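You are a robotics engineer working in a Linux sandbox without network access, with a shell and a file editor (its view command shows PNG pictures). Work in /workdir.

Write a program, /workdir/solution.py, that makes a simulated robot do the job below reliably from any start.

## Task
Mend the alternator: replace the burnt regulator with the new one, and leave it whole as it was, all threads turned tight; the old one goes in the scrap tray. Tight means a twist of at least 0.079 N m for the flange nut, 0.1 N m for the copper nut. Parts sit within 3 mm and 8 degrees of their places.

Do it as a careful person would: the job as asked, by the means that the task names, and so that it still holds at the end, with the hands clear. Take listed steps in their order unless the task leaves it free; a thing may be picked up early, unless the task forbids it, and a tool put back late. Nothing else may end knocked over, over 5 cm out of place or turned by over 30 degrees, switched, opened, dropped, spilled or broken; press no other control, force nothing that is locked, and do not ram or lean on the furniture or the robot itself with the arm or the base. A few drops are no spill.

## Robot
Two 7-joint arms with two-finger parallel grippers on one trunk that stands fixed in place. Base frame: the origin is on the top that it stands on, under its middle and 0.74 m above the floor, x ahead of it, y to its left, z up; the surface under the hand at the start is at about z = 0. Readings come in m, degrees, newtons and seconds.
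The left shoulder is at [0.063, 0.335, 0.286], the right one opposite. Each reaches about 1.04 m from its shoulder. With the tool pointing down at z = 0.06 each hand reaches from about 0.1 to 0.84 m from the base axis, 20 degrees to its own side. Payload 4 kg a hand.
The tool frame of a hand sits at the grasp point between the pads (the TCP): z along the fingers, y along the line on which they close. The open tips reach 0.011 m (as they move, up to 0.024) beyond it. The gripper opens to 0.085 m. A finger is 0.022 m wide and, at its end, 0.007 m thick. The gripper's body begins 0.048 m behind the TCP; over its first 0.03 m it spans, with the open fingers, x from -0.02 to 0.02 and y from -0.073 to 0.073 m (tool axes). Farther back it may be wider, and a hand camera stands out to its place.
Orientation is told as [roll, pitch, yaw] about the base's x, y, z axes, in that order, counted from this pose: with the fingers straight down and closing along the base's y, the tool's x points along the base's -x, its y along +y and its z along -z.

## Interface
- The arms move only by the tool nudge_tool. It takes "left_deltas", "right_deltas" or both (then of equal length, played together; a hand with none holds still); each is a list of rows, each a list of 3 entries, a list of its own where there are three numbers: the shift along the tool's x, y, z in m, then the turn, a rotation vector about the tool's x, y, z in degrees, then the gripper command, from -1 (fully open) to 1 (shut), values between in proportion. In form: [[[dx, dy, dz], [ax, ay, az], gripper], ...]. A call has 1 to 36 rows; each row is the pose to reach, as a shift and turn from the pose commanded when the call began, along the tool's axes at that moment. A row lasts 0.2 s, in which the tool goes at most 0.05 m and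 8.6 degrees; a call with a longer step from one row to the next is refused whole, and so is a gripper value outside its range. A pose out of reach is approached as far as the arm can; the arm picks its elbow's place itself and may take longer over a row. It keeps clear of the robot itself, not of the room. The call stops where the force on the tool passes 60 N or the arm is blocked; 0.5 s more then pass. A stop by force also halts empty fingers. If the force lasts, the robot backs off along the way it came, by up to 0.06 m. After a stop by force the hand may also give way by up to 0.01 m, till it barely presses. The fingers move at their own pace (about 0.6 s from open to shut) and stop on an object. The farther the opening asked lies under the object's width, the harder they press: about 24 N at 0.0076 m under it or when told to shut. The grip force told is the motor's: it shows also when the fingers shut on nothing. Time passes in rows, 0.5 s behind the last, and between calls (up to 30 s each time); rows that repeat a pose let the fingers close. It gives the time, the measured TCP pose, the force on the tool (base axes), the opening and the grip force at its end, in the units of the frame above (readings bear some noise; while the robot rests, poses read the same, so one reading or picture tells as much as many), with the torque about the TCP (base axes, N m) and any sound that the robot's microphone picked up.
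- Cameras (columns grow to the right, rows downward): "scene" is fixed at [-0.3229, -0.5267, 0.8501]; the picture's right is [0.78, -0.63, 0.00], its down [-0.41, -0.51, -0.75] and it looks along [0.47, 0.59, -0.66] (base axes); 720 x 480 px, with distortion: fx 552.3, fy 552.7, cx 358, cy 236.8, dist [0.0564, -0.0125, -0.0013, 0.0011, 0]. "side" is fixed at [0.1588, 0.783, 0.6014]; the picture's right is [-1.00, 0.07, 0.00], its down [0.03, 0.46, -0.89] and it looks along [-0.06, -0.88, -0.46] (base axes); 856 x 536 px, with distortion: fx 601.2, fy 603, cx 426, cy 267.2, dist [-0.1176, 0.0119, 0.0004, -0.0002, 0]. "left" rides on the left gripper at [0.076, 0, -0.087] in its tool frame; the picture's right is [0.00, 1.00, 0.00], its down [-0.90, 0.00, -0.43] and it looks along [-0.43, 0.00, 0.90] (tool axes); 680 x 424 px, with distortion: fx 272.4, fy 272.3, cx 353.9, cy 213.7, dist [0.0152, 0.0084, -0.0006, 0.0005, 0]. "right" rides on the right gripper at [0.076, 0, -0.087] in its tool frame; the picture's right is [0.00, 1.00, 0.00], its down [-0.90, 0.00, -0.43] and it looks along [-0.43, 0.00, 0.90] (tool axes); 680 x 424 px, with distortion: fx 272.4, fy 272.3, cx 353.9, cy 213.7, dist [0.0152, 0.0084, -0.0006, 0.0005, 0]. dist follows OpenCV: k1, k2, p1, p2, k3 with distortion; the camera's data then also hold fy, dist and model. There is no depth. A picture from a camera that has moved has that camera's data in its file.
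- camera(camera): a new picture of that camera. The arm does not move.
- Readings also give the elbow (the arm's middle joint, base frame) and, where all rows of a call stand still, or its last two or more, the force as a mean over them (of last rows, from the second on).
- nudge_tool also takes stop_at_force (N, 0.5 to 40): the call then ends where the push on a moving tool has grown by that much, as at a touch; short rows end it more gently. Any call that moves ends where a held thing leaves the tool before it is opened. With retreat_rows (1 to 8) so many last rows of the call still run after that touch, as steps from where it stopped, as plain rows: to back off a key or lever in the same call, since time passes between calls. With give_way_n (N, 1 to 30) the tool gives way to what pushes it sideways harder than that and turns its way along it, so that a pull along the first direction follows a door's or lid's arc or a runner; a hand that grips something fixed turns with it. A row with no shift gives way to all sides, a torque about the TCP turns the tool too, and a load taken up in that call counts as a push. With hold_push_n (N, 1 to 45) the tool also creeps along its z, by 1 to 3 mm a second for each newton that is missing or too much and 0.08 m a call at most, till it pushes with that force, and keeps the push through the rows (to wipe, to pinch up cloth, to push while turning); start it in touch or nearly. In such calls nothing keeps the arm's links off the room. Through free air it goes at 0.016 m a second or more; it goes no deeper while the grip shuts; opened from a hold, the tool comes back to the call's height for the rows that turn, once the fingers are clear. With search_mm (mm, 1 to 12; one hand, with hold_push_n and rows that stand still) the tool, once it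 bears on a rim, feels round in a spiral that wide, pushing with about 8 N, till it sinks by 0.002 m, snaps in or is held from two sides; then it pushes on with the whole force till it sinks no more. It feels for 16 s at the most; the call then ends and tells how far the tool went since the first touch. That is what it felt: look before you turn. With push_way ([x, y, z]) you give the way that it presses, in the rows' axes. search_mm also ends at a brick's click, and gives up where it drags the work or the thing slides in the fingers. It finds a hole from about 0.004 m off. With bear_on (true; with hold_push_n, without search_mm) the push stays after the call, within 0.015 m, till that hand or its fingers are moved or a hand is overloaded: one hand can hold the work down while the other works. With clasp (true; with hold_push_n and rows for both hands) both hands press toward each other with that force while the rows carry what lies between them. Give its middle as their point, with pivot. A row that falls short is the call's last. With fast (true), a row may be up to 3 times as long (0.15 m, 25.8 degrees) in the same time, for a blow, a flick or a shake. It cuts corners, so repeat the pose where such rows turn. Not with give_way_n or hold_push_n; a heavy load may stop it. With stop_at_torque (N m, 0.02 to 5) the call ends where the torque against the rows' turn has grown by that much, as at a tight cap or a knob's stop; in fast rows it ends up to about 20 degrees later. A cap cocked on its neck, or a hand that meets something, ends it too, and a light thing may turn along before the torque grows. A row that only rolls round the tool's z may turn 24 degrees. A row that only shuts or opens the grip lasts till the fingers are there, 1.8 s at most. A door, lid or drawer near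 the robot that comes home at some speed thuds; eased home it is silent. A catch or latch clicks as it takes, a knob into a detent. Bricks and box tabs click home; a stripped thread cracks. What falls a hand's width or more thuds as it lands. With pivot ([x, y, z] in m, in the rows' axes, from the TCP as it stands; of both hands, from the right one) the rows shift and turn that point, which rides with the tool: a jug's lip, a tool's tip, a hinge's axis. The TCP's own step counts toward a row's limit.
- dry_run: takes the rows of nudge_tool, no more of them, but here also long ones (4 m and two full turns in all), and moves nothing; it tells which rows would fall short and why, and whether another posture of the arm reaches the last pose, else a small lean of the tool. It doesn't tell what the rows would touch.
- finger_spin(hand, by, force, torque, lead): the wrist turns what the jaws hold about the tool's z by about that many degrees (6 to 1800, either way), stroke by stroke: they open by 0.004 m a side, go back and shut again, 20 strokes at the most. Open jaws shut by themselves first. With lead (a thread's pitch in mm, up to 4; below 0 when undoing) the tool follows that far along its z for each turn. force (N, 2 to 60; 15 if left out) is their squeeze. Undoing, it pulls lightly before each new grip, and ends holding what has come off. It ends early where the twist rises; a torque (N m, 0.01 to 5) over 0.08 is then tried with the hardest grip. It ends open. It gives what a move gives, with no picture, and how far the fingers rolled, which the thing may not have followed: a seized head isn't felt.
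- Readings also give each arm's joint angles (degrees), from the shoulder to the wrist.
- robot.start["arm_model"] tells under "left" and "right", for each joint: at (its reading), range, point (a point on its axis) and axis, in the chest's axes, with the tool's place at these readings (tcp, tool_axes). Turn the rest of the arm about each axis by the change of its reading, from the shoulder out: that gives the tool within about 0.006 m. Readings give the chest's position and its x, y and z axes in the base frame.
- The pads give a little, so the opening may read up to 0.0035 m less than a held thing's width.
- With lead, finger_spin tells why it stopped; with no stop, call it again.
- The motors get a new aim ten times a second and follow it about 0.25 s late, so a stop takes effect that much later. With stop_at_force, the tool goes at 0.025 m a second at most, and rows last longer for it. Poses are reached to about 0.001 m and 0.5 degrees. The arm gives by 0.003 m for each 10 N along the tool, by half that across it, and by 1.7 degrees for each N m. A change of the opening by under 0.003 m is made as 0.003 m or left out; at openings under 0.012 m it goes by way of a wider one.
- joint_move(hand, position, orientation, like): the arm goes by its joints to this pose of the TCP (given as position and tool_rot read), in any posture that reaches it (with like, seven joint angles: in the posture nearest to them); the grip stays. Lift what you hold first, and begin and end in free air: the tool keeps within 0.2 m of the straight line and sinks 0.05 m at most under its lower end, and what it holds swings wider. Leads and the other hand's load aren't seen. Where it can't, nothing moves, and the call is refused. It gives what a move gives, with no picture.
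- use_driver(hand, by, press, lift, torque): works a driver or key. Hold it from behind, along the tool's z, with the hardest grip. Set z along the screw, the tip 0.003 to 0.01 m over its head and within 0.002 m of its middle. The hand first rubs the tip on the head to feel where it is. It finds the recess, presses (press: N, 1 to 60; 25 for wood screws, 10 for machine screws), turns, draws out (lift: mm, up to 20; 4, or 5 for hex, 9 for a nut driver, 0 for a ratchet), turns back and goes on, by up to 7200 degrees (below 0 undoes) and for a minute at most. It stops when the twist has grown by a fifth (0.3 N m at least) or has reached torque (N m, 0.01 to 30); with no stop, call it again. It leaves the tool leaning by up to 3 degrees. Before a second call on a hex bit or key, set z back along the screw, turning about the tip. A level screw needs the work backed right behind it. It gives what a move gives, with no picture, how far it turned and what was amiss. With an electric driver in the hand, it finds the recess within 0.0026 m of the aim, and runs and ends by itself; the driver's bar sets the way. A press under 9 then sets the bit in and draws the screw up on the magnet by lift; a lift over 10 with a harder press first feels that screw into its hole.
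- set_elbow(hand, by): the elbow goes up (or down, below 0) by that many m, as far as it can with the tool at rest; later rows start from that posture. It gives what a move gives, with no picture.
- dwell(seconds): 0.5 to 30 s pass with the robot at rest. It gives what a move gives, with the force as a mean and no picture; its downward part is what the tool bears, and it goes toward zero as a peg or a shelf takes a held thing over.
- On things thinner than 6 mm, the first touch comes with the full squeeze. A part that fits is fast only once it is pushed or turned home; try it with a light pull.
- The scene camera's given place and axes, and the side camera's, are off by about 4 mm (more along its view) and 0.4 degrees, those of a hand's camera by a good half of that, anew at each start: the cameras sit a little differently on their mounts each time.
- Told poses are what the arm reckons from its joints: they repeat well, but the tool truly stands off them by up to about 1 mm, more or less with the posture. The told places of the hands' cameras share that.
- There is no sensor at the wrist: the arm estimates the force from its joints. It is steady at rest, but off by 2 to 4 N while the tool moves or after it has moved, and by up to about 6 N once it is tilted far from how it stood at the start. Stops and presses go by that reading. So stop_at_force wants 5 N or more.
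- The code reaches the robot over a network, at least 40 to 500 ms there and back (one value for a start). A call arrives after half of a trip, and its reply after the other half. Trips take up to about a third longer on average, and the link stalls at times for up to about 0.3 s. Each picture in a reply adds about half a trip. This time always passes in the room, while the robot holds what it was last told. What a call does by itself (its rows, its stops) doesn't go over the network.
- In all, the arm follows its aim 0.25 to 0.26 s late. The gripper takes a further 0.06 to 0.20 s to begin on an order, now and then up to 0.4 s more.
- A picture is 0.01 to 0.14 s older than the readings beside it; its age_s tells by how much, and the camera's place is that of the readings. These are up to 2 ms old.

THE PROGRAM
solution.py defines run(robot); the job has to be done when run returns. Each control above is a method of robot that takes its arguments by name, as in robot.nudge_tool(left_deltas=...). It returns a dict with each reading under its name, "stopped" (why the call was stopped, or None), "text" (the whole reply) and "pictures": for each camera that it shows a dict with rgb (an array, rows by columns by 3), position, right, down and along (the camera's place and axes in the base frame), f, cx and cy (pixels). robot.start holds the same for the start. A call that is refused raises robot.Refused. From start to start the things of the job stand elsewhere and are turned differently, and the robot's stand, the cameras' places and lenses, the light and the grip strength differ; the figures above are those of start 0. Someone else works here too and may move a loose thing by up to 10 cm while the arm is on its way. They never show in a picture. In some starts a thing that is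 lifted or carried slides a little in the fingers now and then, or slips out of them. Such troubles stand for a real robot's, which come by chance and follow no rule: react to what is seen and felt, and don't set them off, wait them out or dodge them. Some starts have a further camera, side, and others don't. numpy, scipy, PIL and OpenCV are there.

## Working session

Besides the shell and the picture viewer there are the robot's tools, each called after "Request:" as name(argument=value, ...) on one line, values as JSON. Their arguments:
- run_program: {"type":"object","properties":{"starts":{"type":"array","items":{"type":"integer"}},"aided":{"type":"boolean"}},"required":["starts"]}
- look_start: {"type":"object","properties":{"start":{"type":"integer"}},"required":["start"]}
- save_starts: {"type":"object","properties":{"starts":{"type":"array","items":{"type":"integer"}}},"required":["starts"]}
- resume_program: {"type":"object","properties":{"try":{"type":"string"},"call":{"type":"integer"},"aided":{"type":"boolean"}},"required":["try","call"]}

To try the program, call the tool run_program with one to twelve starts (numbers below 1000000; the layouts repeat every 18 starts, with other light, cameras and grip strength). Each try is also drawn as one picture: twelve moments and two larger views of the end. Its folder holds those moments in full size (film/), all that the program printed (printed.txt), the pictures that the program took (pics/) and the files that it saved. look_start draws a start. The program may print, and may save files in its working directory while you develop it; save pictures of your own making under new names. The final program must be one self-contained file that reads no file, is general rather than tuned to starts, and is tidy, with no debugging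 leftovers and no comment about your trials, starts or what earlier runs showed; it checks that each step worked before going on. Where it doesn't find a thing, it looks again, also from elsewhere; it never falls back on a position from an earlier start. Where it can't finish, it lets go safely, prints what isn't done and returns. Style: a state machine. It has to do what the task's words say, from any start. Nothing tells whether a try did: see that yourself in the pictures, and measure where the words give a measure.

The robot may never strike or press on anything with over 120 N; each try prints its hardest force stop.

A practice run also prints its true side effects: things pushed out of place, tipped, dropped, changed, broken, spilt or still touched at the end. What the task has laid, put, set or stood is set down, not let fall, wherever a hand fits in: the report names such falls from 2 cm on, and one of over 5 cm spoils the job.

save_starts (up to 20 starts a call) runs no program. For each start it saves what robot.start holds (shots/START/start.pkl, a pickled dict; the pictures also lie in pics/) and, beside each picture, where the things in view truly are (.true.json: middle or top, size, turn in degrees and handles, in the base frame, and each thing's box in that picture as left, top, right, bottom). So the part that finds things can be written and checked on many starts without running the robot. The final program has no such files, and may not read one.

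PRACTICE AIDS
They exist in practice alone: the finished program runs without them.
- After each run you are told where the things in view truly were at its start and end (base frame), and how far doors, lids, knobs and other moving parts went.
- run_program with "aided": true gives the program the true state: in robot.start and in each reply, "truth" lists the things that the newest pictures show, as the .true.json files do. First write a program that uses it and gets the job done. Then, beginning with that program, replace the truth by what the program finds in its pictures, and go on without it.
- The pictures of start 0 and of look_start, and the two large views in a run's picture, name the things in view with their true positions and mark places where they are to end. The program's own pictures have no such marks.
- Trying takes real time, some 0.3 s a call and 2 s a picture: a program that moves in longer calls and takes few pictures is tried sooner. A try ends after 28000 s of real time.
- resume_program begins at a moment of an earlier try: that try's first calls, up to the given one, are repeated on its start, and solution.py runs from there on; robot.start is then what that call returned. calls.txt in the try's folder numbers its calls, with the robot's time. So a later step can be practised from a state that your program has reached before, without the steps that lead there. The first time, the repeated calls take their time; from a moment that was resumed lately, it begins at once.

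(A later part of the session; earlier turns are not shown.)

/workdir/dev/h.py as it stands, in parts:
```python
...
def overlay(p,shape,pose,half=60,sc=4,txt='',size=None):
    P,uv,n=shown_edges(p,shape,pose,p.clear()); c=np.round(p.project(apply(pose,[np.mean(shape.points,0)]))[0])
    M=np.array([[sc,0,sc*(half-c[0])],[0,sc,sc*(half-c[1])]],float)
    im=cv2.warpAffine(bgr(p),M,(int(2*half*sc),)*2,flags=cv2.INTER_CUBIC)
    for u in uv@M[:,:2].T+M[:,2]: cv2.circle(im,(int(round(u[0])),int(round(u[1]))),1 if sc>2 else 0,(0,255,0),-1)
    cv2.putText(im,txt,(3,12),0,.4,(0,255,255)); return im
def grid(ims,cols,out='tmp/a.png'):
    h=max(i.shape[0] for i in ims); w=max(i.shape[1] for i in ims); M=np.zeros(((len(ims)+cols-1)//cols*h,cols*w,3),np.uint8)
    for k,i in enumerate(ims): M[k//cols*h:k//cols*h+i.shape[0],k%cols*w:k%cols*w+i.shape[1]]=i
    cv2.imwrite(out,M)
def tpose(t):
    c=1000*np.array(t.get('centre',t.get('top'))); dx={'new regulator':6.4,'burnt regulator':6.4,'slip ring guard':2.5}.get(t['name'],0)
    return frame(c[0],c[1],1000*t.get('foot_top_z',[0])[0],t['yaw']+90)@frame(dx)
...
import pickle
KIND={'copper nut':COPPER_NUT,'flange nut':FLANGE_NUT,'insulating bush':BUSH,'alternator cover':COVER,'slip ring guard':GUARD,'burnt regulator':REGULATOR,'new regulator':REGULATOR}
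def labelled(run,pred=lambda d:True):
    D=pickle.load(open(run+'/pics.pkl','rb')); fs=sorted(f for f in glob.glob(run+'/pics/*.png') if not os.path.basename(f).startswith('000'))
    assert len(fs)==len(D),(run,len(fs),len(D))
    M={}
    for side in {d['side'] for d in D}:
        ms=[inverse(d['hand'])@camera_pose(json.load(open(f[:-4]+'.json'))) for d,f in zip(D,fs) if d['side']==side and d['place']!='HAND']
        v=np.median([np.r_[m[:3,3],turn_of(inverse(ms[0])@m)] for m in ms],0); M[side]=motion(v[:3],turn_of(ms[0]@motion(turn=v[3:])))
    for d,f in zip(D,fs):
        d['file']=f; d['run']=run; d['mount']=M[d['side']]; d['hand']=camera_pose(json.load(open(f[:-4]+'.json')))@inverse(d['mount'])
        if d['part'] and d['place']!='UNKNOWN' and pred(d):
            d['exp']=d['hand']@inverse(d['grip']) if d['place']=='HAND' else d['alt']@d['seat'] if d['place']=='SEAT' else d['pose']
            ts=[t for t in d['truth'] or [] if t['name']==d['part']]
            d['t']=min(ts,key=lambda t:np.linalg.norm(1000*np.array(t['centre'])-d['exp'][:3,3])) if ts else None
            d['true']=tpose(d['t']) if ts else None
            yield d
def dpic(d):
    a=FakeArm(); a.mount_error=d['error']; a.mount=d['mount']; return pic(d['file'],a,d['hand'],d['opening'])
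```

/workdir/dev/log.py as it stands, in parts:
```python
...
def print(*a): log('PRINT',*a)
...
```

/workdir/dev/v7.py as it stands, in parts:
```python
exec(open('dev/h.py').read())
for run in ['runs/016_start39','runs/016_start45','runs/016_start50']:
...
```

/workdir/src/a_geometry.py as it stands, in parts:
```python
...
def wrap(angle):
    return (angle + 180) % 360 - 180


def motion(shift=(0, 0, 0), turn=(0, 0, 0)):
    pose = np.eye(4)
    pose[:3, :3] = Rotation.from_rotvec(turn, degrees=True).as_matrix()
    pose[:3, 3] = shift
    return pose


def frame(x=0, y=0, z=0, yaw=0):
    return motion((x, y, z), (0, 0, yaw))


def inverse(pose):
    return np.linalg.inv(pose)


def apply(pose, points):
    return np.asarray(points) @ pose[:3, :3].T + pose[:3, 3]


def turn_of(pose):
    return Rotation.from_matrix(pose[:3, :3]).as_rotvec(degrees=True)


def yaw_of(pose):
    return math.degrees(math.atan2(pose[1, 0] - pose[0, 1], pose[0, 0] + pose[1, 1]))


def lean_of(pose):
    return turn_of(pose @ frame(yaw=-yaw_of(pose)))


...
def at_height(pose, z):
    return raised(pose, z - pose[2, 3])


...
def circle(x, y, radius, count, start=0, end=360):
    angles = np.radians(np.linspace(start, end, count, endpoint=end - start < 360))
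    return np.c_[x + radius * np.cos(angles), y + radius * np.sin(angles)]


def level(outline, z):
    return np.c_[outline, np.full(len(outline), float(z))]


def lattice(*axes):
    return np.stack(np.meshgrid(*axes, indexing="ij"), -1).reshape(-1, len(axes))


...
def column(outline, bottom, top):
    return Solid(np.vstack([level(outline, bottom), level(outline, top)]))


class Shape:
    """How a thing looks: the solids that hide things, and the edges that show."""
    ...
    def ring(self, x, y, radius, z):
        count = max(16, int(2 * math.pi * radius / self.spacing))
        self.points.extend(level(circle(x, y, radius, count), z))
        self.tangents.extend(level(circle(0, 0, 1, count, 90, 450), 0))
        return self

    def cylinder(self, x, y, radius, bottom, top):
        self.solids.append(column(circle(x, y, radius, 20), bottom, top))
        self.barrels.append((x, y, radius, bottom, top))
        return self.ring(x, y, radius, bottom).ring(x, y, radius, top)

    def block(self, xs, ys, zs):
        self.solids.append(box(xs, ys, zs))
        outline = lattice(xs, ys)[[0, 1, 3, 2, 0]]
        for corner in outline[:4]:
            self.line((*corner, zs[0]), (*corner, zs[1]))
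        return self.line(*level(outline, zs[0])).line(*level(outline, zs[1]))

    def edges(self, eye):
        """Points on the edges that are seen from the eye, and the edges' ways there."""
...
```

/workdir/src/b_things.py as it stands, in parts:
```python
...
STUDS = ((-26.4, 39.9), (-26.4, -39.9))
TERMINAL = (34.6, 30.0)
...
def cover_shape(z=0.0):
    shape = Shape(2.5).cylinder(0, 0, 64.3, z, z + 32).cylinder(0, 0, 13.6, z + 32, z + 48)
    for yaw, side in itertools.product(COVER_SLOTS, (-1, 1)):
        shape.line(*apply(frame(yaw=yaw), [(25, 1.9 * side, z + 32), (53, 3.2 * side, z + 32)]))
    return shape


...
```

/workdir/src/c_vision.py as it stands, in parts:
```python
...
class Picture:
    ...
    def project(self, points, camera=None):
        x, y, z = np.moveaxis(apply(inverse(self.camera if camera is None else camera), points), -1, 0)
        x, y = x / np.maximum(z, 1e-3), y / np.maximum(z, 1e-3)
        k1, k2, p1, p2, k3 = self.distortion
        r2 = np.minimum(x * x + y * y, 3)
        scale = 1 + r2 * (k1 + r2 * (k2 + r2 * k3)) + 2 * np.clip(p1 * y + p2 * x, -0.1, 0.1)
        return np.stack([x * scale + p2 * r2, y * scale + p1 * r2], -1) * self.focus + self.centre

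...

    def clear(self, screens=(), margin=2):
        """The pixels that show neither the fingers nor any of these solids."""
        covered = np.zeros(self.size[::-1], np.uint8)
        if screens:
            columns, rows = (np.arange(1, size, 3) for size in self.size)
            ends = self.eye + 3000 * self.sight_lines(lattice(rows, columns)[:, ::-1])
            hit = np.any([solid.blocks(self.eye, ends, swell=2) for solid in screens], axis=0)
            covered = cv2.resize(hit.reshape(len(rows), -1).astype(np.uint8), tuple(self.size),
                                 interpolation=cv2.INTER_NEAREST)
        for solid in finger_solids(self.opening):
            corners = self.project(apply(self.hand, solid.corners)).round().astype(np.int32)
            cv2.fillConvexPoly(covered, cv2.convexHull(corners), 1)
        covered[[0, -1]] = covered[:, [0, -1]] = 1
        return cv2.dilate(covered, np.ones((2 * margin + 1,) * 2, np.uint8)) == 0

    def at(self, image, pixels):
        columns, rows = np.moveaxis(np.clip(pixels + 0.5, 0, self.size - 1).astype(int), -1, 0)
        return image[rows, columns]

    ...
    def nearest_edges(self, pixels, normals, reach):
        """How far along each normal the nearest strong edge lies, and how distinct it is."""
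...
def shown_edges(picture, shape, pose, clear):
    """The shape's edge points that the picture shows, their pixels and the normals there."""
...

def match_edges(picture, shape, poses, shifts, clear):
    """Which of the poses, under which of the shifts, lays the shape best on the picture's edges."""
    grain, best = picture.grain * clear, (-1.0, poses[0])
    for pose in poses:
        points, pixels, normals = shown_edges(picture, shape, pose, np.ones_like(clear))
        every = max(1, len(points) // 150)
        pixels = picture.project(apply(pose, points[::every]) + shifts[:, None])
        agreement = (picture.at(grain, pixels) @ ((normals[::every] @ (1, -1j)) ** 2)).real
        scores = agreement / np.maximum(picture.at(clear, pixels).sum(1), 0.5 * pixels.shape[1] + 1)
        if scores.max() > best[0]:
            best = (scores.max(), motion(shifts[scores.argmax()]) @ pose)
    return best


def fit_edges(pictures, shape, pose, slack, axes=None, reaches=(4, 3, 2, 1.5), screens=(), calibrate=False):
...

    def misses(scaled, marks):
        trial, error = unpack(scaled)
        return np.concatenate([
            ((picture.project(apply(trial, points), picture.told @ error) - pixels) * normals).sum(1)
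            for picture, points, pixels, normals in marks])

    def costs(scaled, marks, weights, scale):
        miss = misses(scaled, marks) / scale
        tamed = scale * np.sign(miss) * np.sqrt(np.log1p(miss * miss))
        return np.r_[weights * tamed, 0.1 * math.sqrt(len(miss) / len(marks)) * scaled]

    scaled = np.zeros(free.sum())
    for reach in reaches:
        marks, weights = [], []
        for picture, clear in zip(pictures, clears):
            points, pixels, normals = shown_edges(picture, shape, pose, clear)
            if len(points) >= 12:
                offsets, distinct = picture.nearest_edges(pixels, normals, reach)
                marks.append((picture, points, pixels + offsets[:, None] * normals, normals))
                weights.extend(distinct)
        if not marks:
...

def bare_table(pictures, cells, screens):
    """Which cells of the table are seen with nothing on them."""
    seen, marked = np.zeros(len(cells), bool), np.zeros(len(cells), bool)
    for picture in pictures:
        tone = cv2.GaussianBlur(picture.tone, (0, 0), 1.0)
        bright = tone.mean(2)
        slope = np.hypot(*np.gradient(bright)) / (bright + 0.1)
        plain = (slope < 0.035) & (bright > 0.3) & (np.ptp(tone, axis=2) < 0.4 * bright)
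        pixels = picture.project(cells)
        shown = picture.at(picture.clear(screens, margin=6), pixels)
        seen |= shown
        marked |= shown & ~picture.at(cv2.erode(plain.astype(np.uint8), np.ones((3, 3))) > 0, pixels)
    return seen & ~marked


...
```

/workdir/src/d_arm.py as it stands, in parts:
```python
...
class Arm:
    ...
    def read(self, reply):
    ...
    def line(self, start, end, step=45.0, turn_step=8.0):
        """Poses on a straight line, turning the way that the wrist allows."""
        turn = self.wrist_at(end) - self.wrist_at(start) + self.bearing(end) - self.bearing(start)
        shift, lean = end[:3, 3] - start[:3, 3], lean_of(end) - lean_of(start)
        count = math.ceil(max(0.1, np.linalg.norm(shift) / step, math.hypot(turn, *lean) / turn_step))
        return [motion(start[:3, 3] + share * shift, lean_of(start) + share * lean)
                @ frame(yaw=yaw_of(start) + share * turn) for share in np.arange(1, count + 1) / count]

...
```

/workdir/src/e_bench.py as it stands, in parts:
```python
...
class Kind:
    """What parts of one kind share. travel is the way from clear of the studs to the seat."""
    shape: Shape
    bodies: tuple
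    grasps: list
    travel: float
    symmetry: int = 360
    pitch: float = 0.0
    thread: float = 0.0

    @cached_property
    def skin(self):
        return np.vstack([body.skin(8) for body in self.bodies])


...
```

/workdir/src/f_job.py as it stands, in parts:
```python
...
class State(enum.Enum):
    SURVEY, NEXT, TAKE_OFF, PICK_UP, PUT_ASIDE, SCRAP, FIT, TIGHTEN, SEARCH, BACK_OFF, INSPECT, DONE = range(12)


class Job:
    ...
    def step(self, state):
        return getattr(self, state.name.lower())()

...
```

```bash
cd /workdir; python3 - <<'E'
s=open('src/c_vision.py').read()
a=s.index('def match_edges'); b=s.index('    def misses(')
s=s[:a]+'''def match_edges(picture, shape, poses, shifts):
    """Which of the poses, under which of the shifts, lays the shape best on the picture's edges."""
    clear = picture.clear()
    grain, best = picture.grain * clear, (-1.0, poses[0])
    for pose in poses:
        points, _, normals = shown_edges(picture, shape, pose, np.ones_like(clear))
        every = max(1, len(points) // 100)
        pixels = picture.project(apply(pose, points[::every]) + shifts[:, None])
        agreement = (picture.at(grain, pixels) @ (normals[::every] @ (1, -1j)) ** 2).real
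        scores = agreement / np.maximum(picture.at(clear, pixels).sum(1), 0.5 * pixels.shape[1] + 1)
        if scores.max() > best[0]:
            best = (scores.max(), motion(shifts[scores.argmax()]) @ pose)
    return best


def fit_edges(pictures, shape, guess, slack, axes=None, start=None, reaches=(4, 3, 2, 1.5), calibrate=False):
    """Moves a shape until its edges lie on those of the pictures.

    slack tells how uncertain the guess is along and about the axes (by default its own). With
    calibrate, the camera's place on the hand is mended too. Gives the pose and the share of
    the edges that are found.
    """
    axes, pose = (guess if given is None else given for given in (axes, start))
    arm, within = pictures[0].arm, inverse(axes) @ guess
    slack = np.r_[slack, (3, 3, 3, 0.4, 0.4, 0.4) if calibrate else np.zeros(6)]
    free, values, share = slack > 0, np.zeros(12), 0.0
    first_error, clears = arm.mount_error, [picture.clear() for picture in pictures]

    def unpack(scaled):
        values[free] = scaled * slack[free]
        return axes @ motion(values[:3], values[3:6]) @ within, first_error @ motion(values[6:9], values[9:])

'''+s[b:]
s=s.replace('''    scaled = np.zeros(free.sum())
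''','''    step = inverse(axes) @ pose @ inverse(within)
    scaled = np.r_[step[:3, 3], turn_of(step), np.zeros(6)][free] / slack[free]
''')
s=s.replace('''def bare_table(''','''def sight(picture, kind, guess, slack, axes=None):
    """The pose of a part that is within about three times the slack of the guess, or None."""
    axes = guess if axes is None else axes
    shifts = lattice(*(np.arange(-round(3 * along), round(3 * along) + 1) for along in slack[:3]))
    turns = min(36, round(3 * slack[5] / 5)) if kind.symmetry == 360 else 0
    poses = [guess @ frame(yaw=5 * turn) for turn in range(-turns, turns + 1)]
    score, start = match_edges(picture, kind.shape, poses, shifts @ axes[:3, :3].T)
    pose, share = fit_edges([picture], kind.shape, guess, np.r_[slack[:5], slack[5] if turns else 0], axes, start)
    SEEN.append((score, share))
    return pose if score + share > kind.clearness else None


SEEN = []


def bare_table(''')
s=s.replace('''    def clear(self, screens=(), margin=2):
        """The pixels that show neither the fingers nor any of these solids."""
''','''    def clear(self, screens=(), margin=2):
        """The pixels that show neither the fingers nor any of these solids."""
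''')
open('src/c_vision.py','w').write(s)
s=open('src/e_bench.py').read()
s=s.replace('''    travel: float
    symmetry''','''    travel: float
    clearness: float = 0.0
    symmetry''')
open('src/e_bench.py','w').write(s)
s=open('src/b_things.py').read()
s=s.replace('''        shape.line(*apply(frame(yaw=yaw), [(25, 1.9 * side, z + 32), (53, 3.2 * side, z + 32)]))
''','''        shape.line(*apply(frame(yaw=yaw), [(25, 1.9 * side, z + 32), (53, 3.2 * side, z + 32)]))
''')
open('src/b_things.py','w').write(s)
E
cat > dev/v8.py <<'E'
exec(open('dev/h.py').read())
# in hand and on seat: bias from the nuts, then 5-dof sight; negatives
R=collections.defaultdict(list); NEG=collections.defaultdict(list)
SEATS={'copper nut':[frame(*TERMINAL,173)],'insulating bush':[frame(*TERMINAL,161)],'flange nut':[frame(*s,161) for s in STUDS],'slip ring guard':[frame(z=134)],'alternator cover':[frame(z=129)],'new regulator':[frame(-26.4,0,134)]}
def seat_slack(k): return (0.4,0.4,2.5,0,0,0) if k.symmetry<360 else (0.7,0.7,2,2,2,4)
for run in sorted(glob.glob(sys.argv[1])):
  if not os.path.exists(run+'/pics.pkl'): continue
  D=list(labelled(run,lambda d:d['state']!='SEARCH' and d['side']=='left' and d['n']<400)); B=[]
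  for d in D:
    if d['state']=='TAKE_OFF' and 'nut' in d['part']:
      p=dpic(d); k=KIND[d['part']]; q=sight(p,k,p.hand@inverse(k.grasps[0].pose),(1,1,0,0,0,0),p.hand); B.append((inverse(p.hand)@q)[:2,3])
  b=np.median(B,0)
  for d in D:
    if d['true'] is None or d['state']=='INSPECT': continue
    k=KIND[d['part']]; p=dpic(d); m=p.arm.mount; p.arm.mount_error=inverse(m)@frame(*-b)@m@p.arm.mount_error
    if d['place']=='HAND':
      ax=p.hand@frame(z=-18); g=d['exp']
      q=sight(p,k,g,(1.5,0.2,1.5,0,0,0) if k.symmetry<360 else (1.5,0.3,1.5,2,4,4),ax)
      e=ax[:3,:3].T@(q-g)[:3,3]; t=ax[:3,:3].T@Rotation.from_matrix(q[:3,:3]@g[:3,:3].T).as_rotvec(degrees=True)
      dy=wrap(yaw_of(d['true'])-yaw_of(g)) if k.symmetry==360 else 0
      R[d['part'],'HAND'].append([*e,t[0],t[1],t[2]-dy,*SEEN[-1]])
      if d['t']['tilt']>1 or abs(dy)>2: print(run[9:],d['n'],d['part'],e.round(1),t.round(1),'true',d['t']['tilt'],round(dy,1))
    if d['place']=='SEAT':
      g=d['exp']; q=sight(p,k,g,seat_slack(k)); e=inverse(g)@q; dy=wrap(yaw_of(d['true'])-yaw_of(g)) if k.symmetry==360 else 0
      R[d['part'],'SEAT'].append([*e[:3,3],*(turn_of(e)-(0,0,dy)),*SEEN[-1]])
      order=['new regulator','slip ring guard','alternator cover','flange nut','insulating bush','copper nut']; i=order.index(d['part'])
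      for nm in order[i+1:i+2]+(['insulating bush'] if i==2 else []):
        for s in SEATS[nm]: sight(p,KIND[nm],d['alt']@s,seat_slack(KIND[nm])); NEG[nm].append(SEEN[-1])
for n,v in sorted(R.items()):
    v=np.array(v); print(n,len(v),'mean',v.mean(0)[:6].round(1),'sd',v.std(0)[:6].round(1),'min',v.min(0)[6:],round(v[:,6:].sum(1).min(),2))
for n,v in NEG.items(): v=np.array(v); print('neg',n,v.max(0),v.sum(1).max().round(2))
E
python3 dev/v8.py 'runs/01[56]_*'
```

```text
start40 231 alternator cover [-0.8  0.2  0.1] [0.2 0.7 9.3] true 0 3.1
start40 274 alternator cover [-0.7  0.4  0.5] [0.5 0.2 3.5] true 0 2.9
start40 277 alternator cover [-0.8  0.4  0.4] [0.5 0.3 3.5] true 1 3.0
start40 320 alternator cover [-0.9  0.1 -0.2] [0.1 0.1 4.1] true 0 4.1
start40 323 alternator cover [-0.9  0.1 -0.3] [0.1 0.2 4.2] true 0 4.1
start40 366 alternator cover [-1.   0.5 -0.1] [ 0.6 -0.   5.1] true 0 5.0
start40 369 alternator cover [-0.9  0.2 -2.3] [ 0.3 -0.2  6.5] true 0 7.0
start45 209 slip ring guard [ 0.1  0.1 -0.7] [ 0.2 -0.4 -2. ] true 0 -2.9
start45 212 slip ring guard [0.5 0.1 1.2] [0.6 0.4 1.3] true 0 -7.7
start47 216 new regulator [-0.7  0.1 -1.7] [-0.1  4.5  0.3] true 4 0.3
start50 209 slip ring guard [-1.2 -0.1 -0.6] [-0.2  0.2 -2.2] true 0 -2.9
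start50 212 slip ring guard [-0.5  0.   1.1] [ 0.3  0.8 -1. ] true 0 -2.8
('alternator cover', 'HAND') 36 mean [-0.4  0.  -0.2  0.   0.2  0.3] sd [0.7 0.3 0.5 0.3 0.2 1. ] min [0.57 0.59] 1.16
('alternator cover', 'SEAT') 9 mean [ 0.  -0.1 -0.1  0.  -0.1  0.1] sd [0.4 0.5 0.2 0.2 0.1 0.2] min [0.72 0.83] 1.57
('burnt regulator', 'HAND') 10 mean [-0.3  0.1  0.1 -0.2  0.2  0.2] sd [0.4 0.1 0.3 0.3 0.6 0.3] min [0.49 0.47] 1.01
('copper nut', 'HAND') 25 mean [ 0.   0.   0.5  0.  -0.  -0. ] sd [0.4 0.1 0.6 0.  0.  0. ] min [0.47 0.67] 1.19
('copper nut', 'SEAT') 7 mean [-0.1 -0.   1.1  0.   0.   0. ] sd [0.1 0.1 0.7 0.  0.  0. ] min [0.52 0.69] 1.24
('flange nut', 'HAND') 52 mean [ 0.1  0.   0.2 -0.  -0.  -0. ] sd [0.5 0.1 0.5 0.  0.  0. ] min [0.37 0.57] 0.94
('flange nut', 'SEAT') 16 mean [ 0.  -0.1  0.7  0.   0.   0. ] sd [0.4 0.3 0.8 0.  0.  0. ] min [0.65 0.85] 1.5
('insulating bush', 'HAND') 24 mean [-1.2  0.  -1.2 -0.   0.   0. ] sd [0.7 0.1 0.4 0.  0.  0. ] min [0.62 0.62] 1.27
('insulating bush', 'SEAT') 7 mean [0.  0.1 0.8 0.  0.  0. ] sd [0.2 0.2 0.5 0.  0.  0. ] min [0.79 0.82] 1.64
('new regulator', 'HAND') 21 mean [ 0.1  0.1  0.8 -0.1  0.9  0.1] sd [0.7 0.1 1.  0.4 1.2 0.3] min [0.44 0.51] 1.01
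('new regulator', 'SEAT') 10 mean [ 0.  -0.2  0.9  0.4 -0.2  0.2] sd [0.5 0.6 1.  0.8 1.  0.3] min [0.46 0.55] 1.01
('slip ring guard', 'HAND') 30 mean [-0.2  0.1  0.3  0.1  0.2 -0. ] sd [0.5 0.1 1.2 0.2 0.5 2.1] min [0.44 0.55] 1.06
('slip ring guard', 'SEAT') 10 mean [-0.1  0.1  0.5  0.2  0.   0.5] sd [0.5 0.4 0.5 0.6 0.9 0.6] min [0.69 0.78] 1.51
neg slip ring guard [0.49 0.77] 1.19
neg alternator cover [0.27 0.25] 0.5
neg flange nut [0.37 0.44] 0.77
neg insulating bush [0.2  0.38] 0.5
neg copper nut [0.49 0.54] 0.99
```

```bash
cd /workdir; cat > dev/v9.py <<'E'
exec(open('dev/h.py').read())
ims=[]
for run,n in (('016_start39',191),('016_start44',191),('016_start45',212),('016_start45',209)):
  d=[d for d in labelled('runs/'+run) if d['n']==n][0]; k=KIND[d['part']]; p=dpic(d)
  q,_=fit_edges([p],k.shape,d['true'] if k is GUARD else d['exp'],(1.5,1.5,0,0,0,2),reaches=(5,4,3,2,1.5))
  ims.append(overlay(p,k.shape,q,135,5.5)[380:1130] if k is REGULATOR else overlay(p,k.shape,q,55,4))
grid([ims[0],ims[1],np.hstack(ims[2:])],1)
E
python3 dev/v9.py
```

```text
(no output)
```

View /workdir/tmp/a.png

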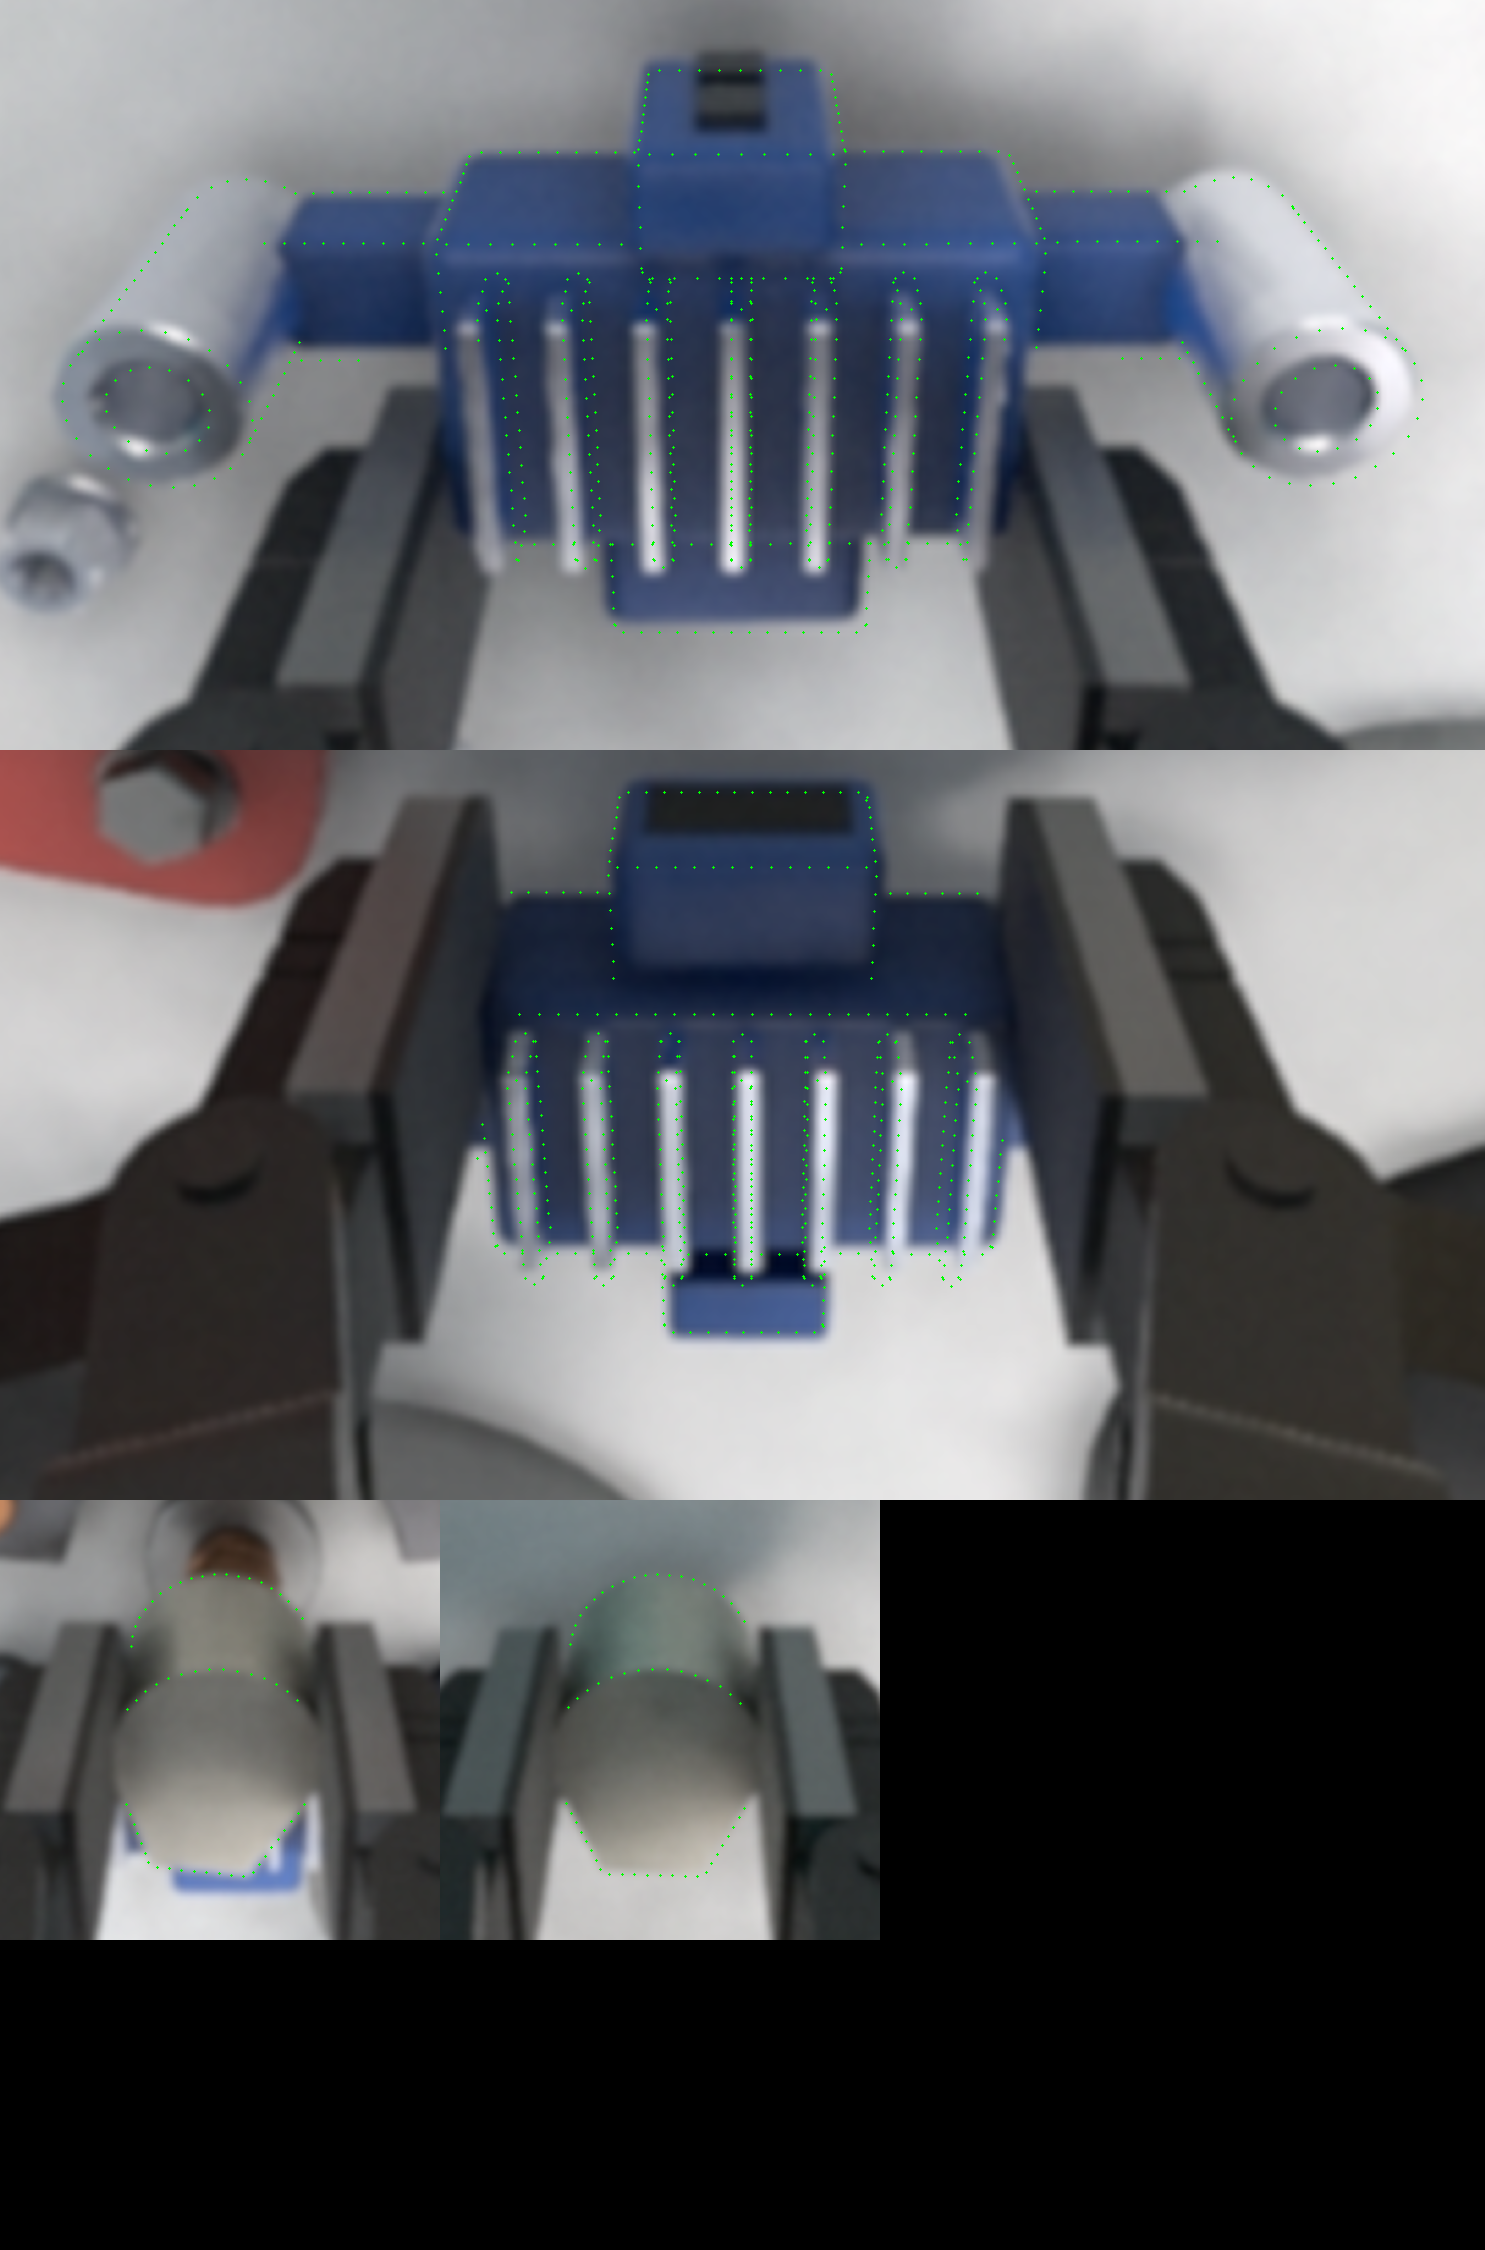

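```bash
cd /workdir; cat > dev/v10.py <<'E'
exec(open('dev/h.py').read())
from scipy.ndimage import map_coordinates
def reg(v):
    s=(Shape().block((v['bx0'],v['bx1']),(-v['by'],v['by']),(0,v['bz'])).block((v['cx0'],-16),(-v['cy'],v['cy']),(v['cz0'],v['cz1']))
       .block((v['hx0'],v['hx1']),(-v['hy'],v['hy']),(v['hz0'],v['hz1'])).block((-v['ax'],v['ax']),(-34,34),(0,v['az'])))
    for y in (-39.9,39.9): s.cylinder(0,y,v['sr'],0,24).ring(0,y,v['hr'],24)
    for y in np.arange(-3,4)*v['fs']:
        s.line(*level(lattice((v['fx0'],v['fx1']),(y-v['fw'],y+v['fw']))[[0,1,3,2,0]],v['fz']))
    return s
def guard(v):
    outline=np.vstack([circle(0,0,v['r'],16,-v['a'],v['a']),[(v['tx'],v['ty']),(v['tx'],-v['ty'])]]); wall=circle(0,0,v['r'],14,-95,95)
    s=Shape().line(*level([*outline,outline[0]],v['h'])).line(*level(wall,0)); s.solids+=[column(outline,v['h']-2,v['h']),column(wall,0,v['h'])]; return s
def nut(v):
    s=Shape(1.0).ring(0,0,v['fl'],v['fz']); s.solids.append(column(circle(0,0,v['top'],12),0,v['h'])); return s.ring(0,0,v['top'],v['h']).ring(0,0,v['bore'],v['h'])
def bush(v): return Shape(1.0).cylinder(0,0,v['r'],0,v['h']).ring(0,0,v['bore'],v['h'])
M={'regul':(reg,dict(bx0=-17.6,bx1=8.8,by=21.6,bz=16.3,cx0=-29.4,cy=10.5,cz0=2,cz1=13,hx0=7,hx1=16.5,hy=7,hz0=2,hz1=18,ax=5.2,az=9,sr=6.4,hr=3.5,fs=6.2,fx0=-15.6,fx1=6.5,fw=0.7,fz=21.6)),
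   'guard':(guard,dict(r=12.4,a=112,tx=-17.5,ty=6.2,h=23)),'flange':(nut,dict(fl=7,fz=1,top=4.9,h=8.5,bore=3)),'copper':(nut,dict(fl=8.5,fz=1,top=6.4,h=9,bore=4)),'bush':(bush,dict(r=10.5,h=12,bore=4.5))}
name=sys.argv[1]; mk,v=M[name]; S=[]
for run in sorted(glob.glob('runs/01[56]_*')):
  if not os.path.exists(run+'/pics.pkl'): continue
  for d in labelled(run,lambda d:name in d['part'] and d['state'] not in('SEARCH','INSPECT') and d['side']=='left' and d['n']<400):
    if d['true'] is None or d['t']['tilt']>0 or (d['place']=='SEAT' and name not in('regul','guard')): continue
    p=dpic(d); g=d['exp'].copy() if d['place']=='HAND' else at_height(d['true'],d['exp'][2,3]); 
    if abs(lean_of(g)).max()>1: continue
    c=p.project(apply(g,[(0,0,10)]))[0]; S.append([p,g,g,p.clear()])
S=S[::max(1,len(S)//22)]; print(len(S))
def marks(shape):
    out=[]
    for p,g,q,clear in S:
        P,uv,n=shown_edges(p,shape,q,clear); o,w=p.nearest_edges(uv,n,2); out.append((w*np.exp(-o*o/1.5)).mean())
    return np.mean(out)
for it in range(3):
    shape=mk(v)
    for s in S: s[2],_=fit_edges([s[0]],shape,s[1],(2,2,0,0,0,3*(name in('regul','guard'))),start=s[2],reaches=(5,3,2,1.5) if it==0 else (2,1.5))
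    base=marks(shape); print(it,round(base,3),{k:round(x,2) for k,x in v.items()},flush=True)
    for k in v:
        st=(0.4 if it==0 else 0.2)*{'fs':0.15,'a':8,'fw':0.5}.get(k,1)
        for sg in (1,-1):
            ok=False
            for _ in range(4):
                w=dict(v); w[k]+=sg*st; m=marks(mk(w))
                if m>base+0.0005: v,base,ok=w,m,True
                else: break
            if ok: break
print(round(base,3),{k:round(x,2) for k,x in v.items()})
E
(for n in guard flange copper bush; do python3 dev/v10.py $n | sed -n '2p;$p'; done) & timeout 560 python3 dev/v10.py regul | sed -n '2p;$p'; wait
```

```text
0 0.53 {'r': 12.4, 'a': 112, 'tx': -17.5, 'ty': 6.2, 'h': 23}
0.53 {'r': 12.4, 'a': 112, 'tx': -17.5, 'ty': 6.2, 'h': 23}
0 0.675 {'fl': 7, 'fz': 1, 'top': 4.9, 'h': 8.5, 'bore': 3}
0.716 {'fl': 6.8, 'fz': -0.0, 'top': 4.9, 'h': 8.9, 'bore': 3.2}
0 0.764 {'fl': 8.5, 'fz': 1, 'top': 6.4, 'h': 9, 'bore': 4}
0.792 {'fl': 8.7, 'fz': 0.8, 'top': 6.4, 'h': 8.8, 'bore': 4.2}
0 0.69 {'r': 10.5, 'h': 12, 'bore': 4.5}
0.727 {'r': 10.3, 'h': 11.6, 'bore': 4.3}
0 0.538 {'bx0': -17.6, 'bx1': 8.8, 'by': 21.6, 'bz': 16.3, 'cx0': -29.4, 'cy': 10.5, 'cz0': 2, 'cz1': 13, 'hx0': 7, 'hx1': 16.5, 'hy': 7, 'hz0': 2, 'hz1': 18, 'ax': 5.2, 'az': 9, 'sr': 6.4, 'hr': 3.5, 'fs': 6.2, 'fx0': -15.6, 'fx1': 6.5, 'fw': 0.7, 'fz': 21.6}
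0.579 {'bx0': -17.6, 'bx1': 8.4, 'by': 21.6, 'bz': 16.3, 'cx0': -29.0, 'cy': 10.5, 'cz0': 2, 'cz1': 13, 'hx0': 8.6, 'hx1': 16.5, 'hy': 7, 'hz0': 2, 'hz1': 18, 'ax': 4.8, 'az': 8.8, 'sr': 6.4, 'hr': 3.5, 'fs': 6.02, 'fx0': -16.0, 'fx1': 6.5, 'fw': 0.8, 'fz': 21.6}
```

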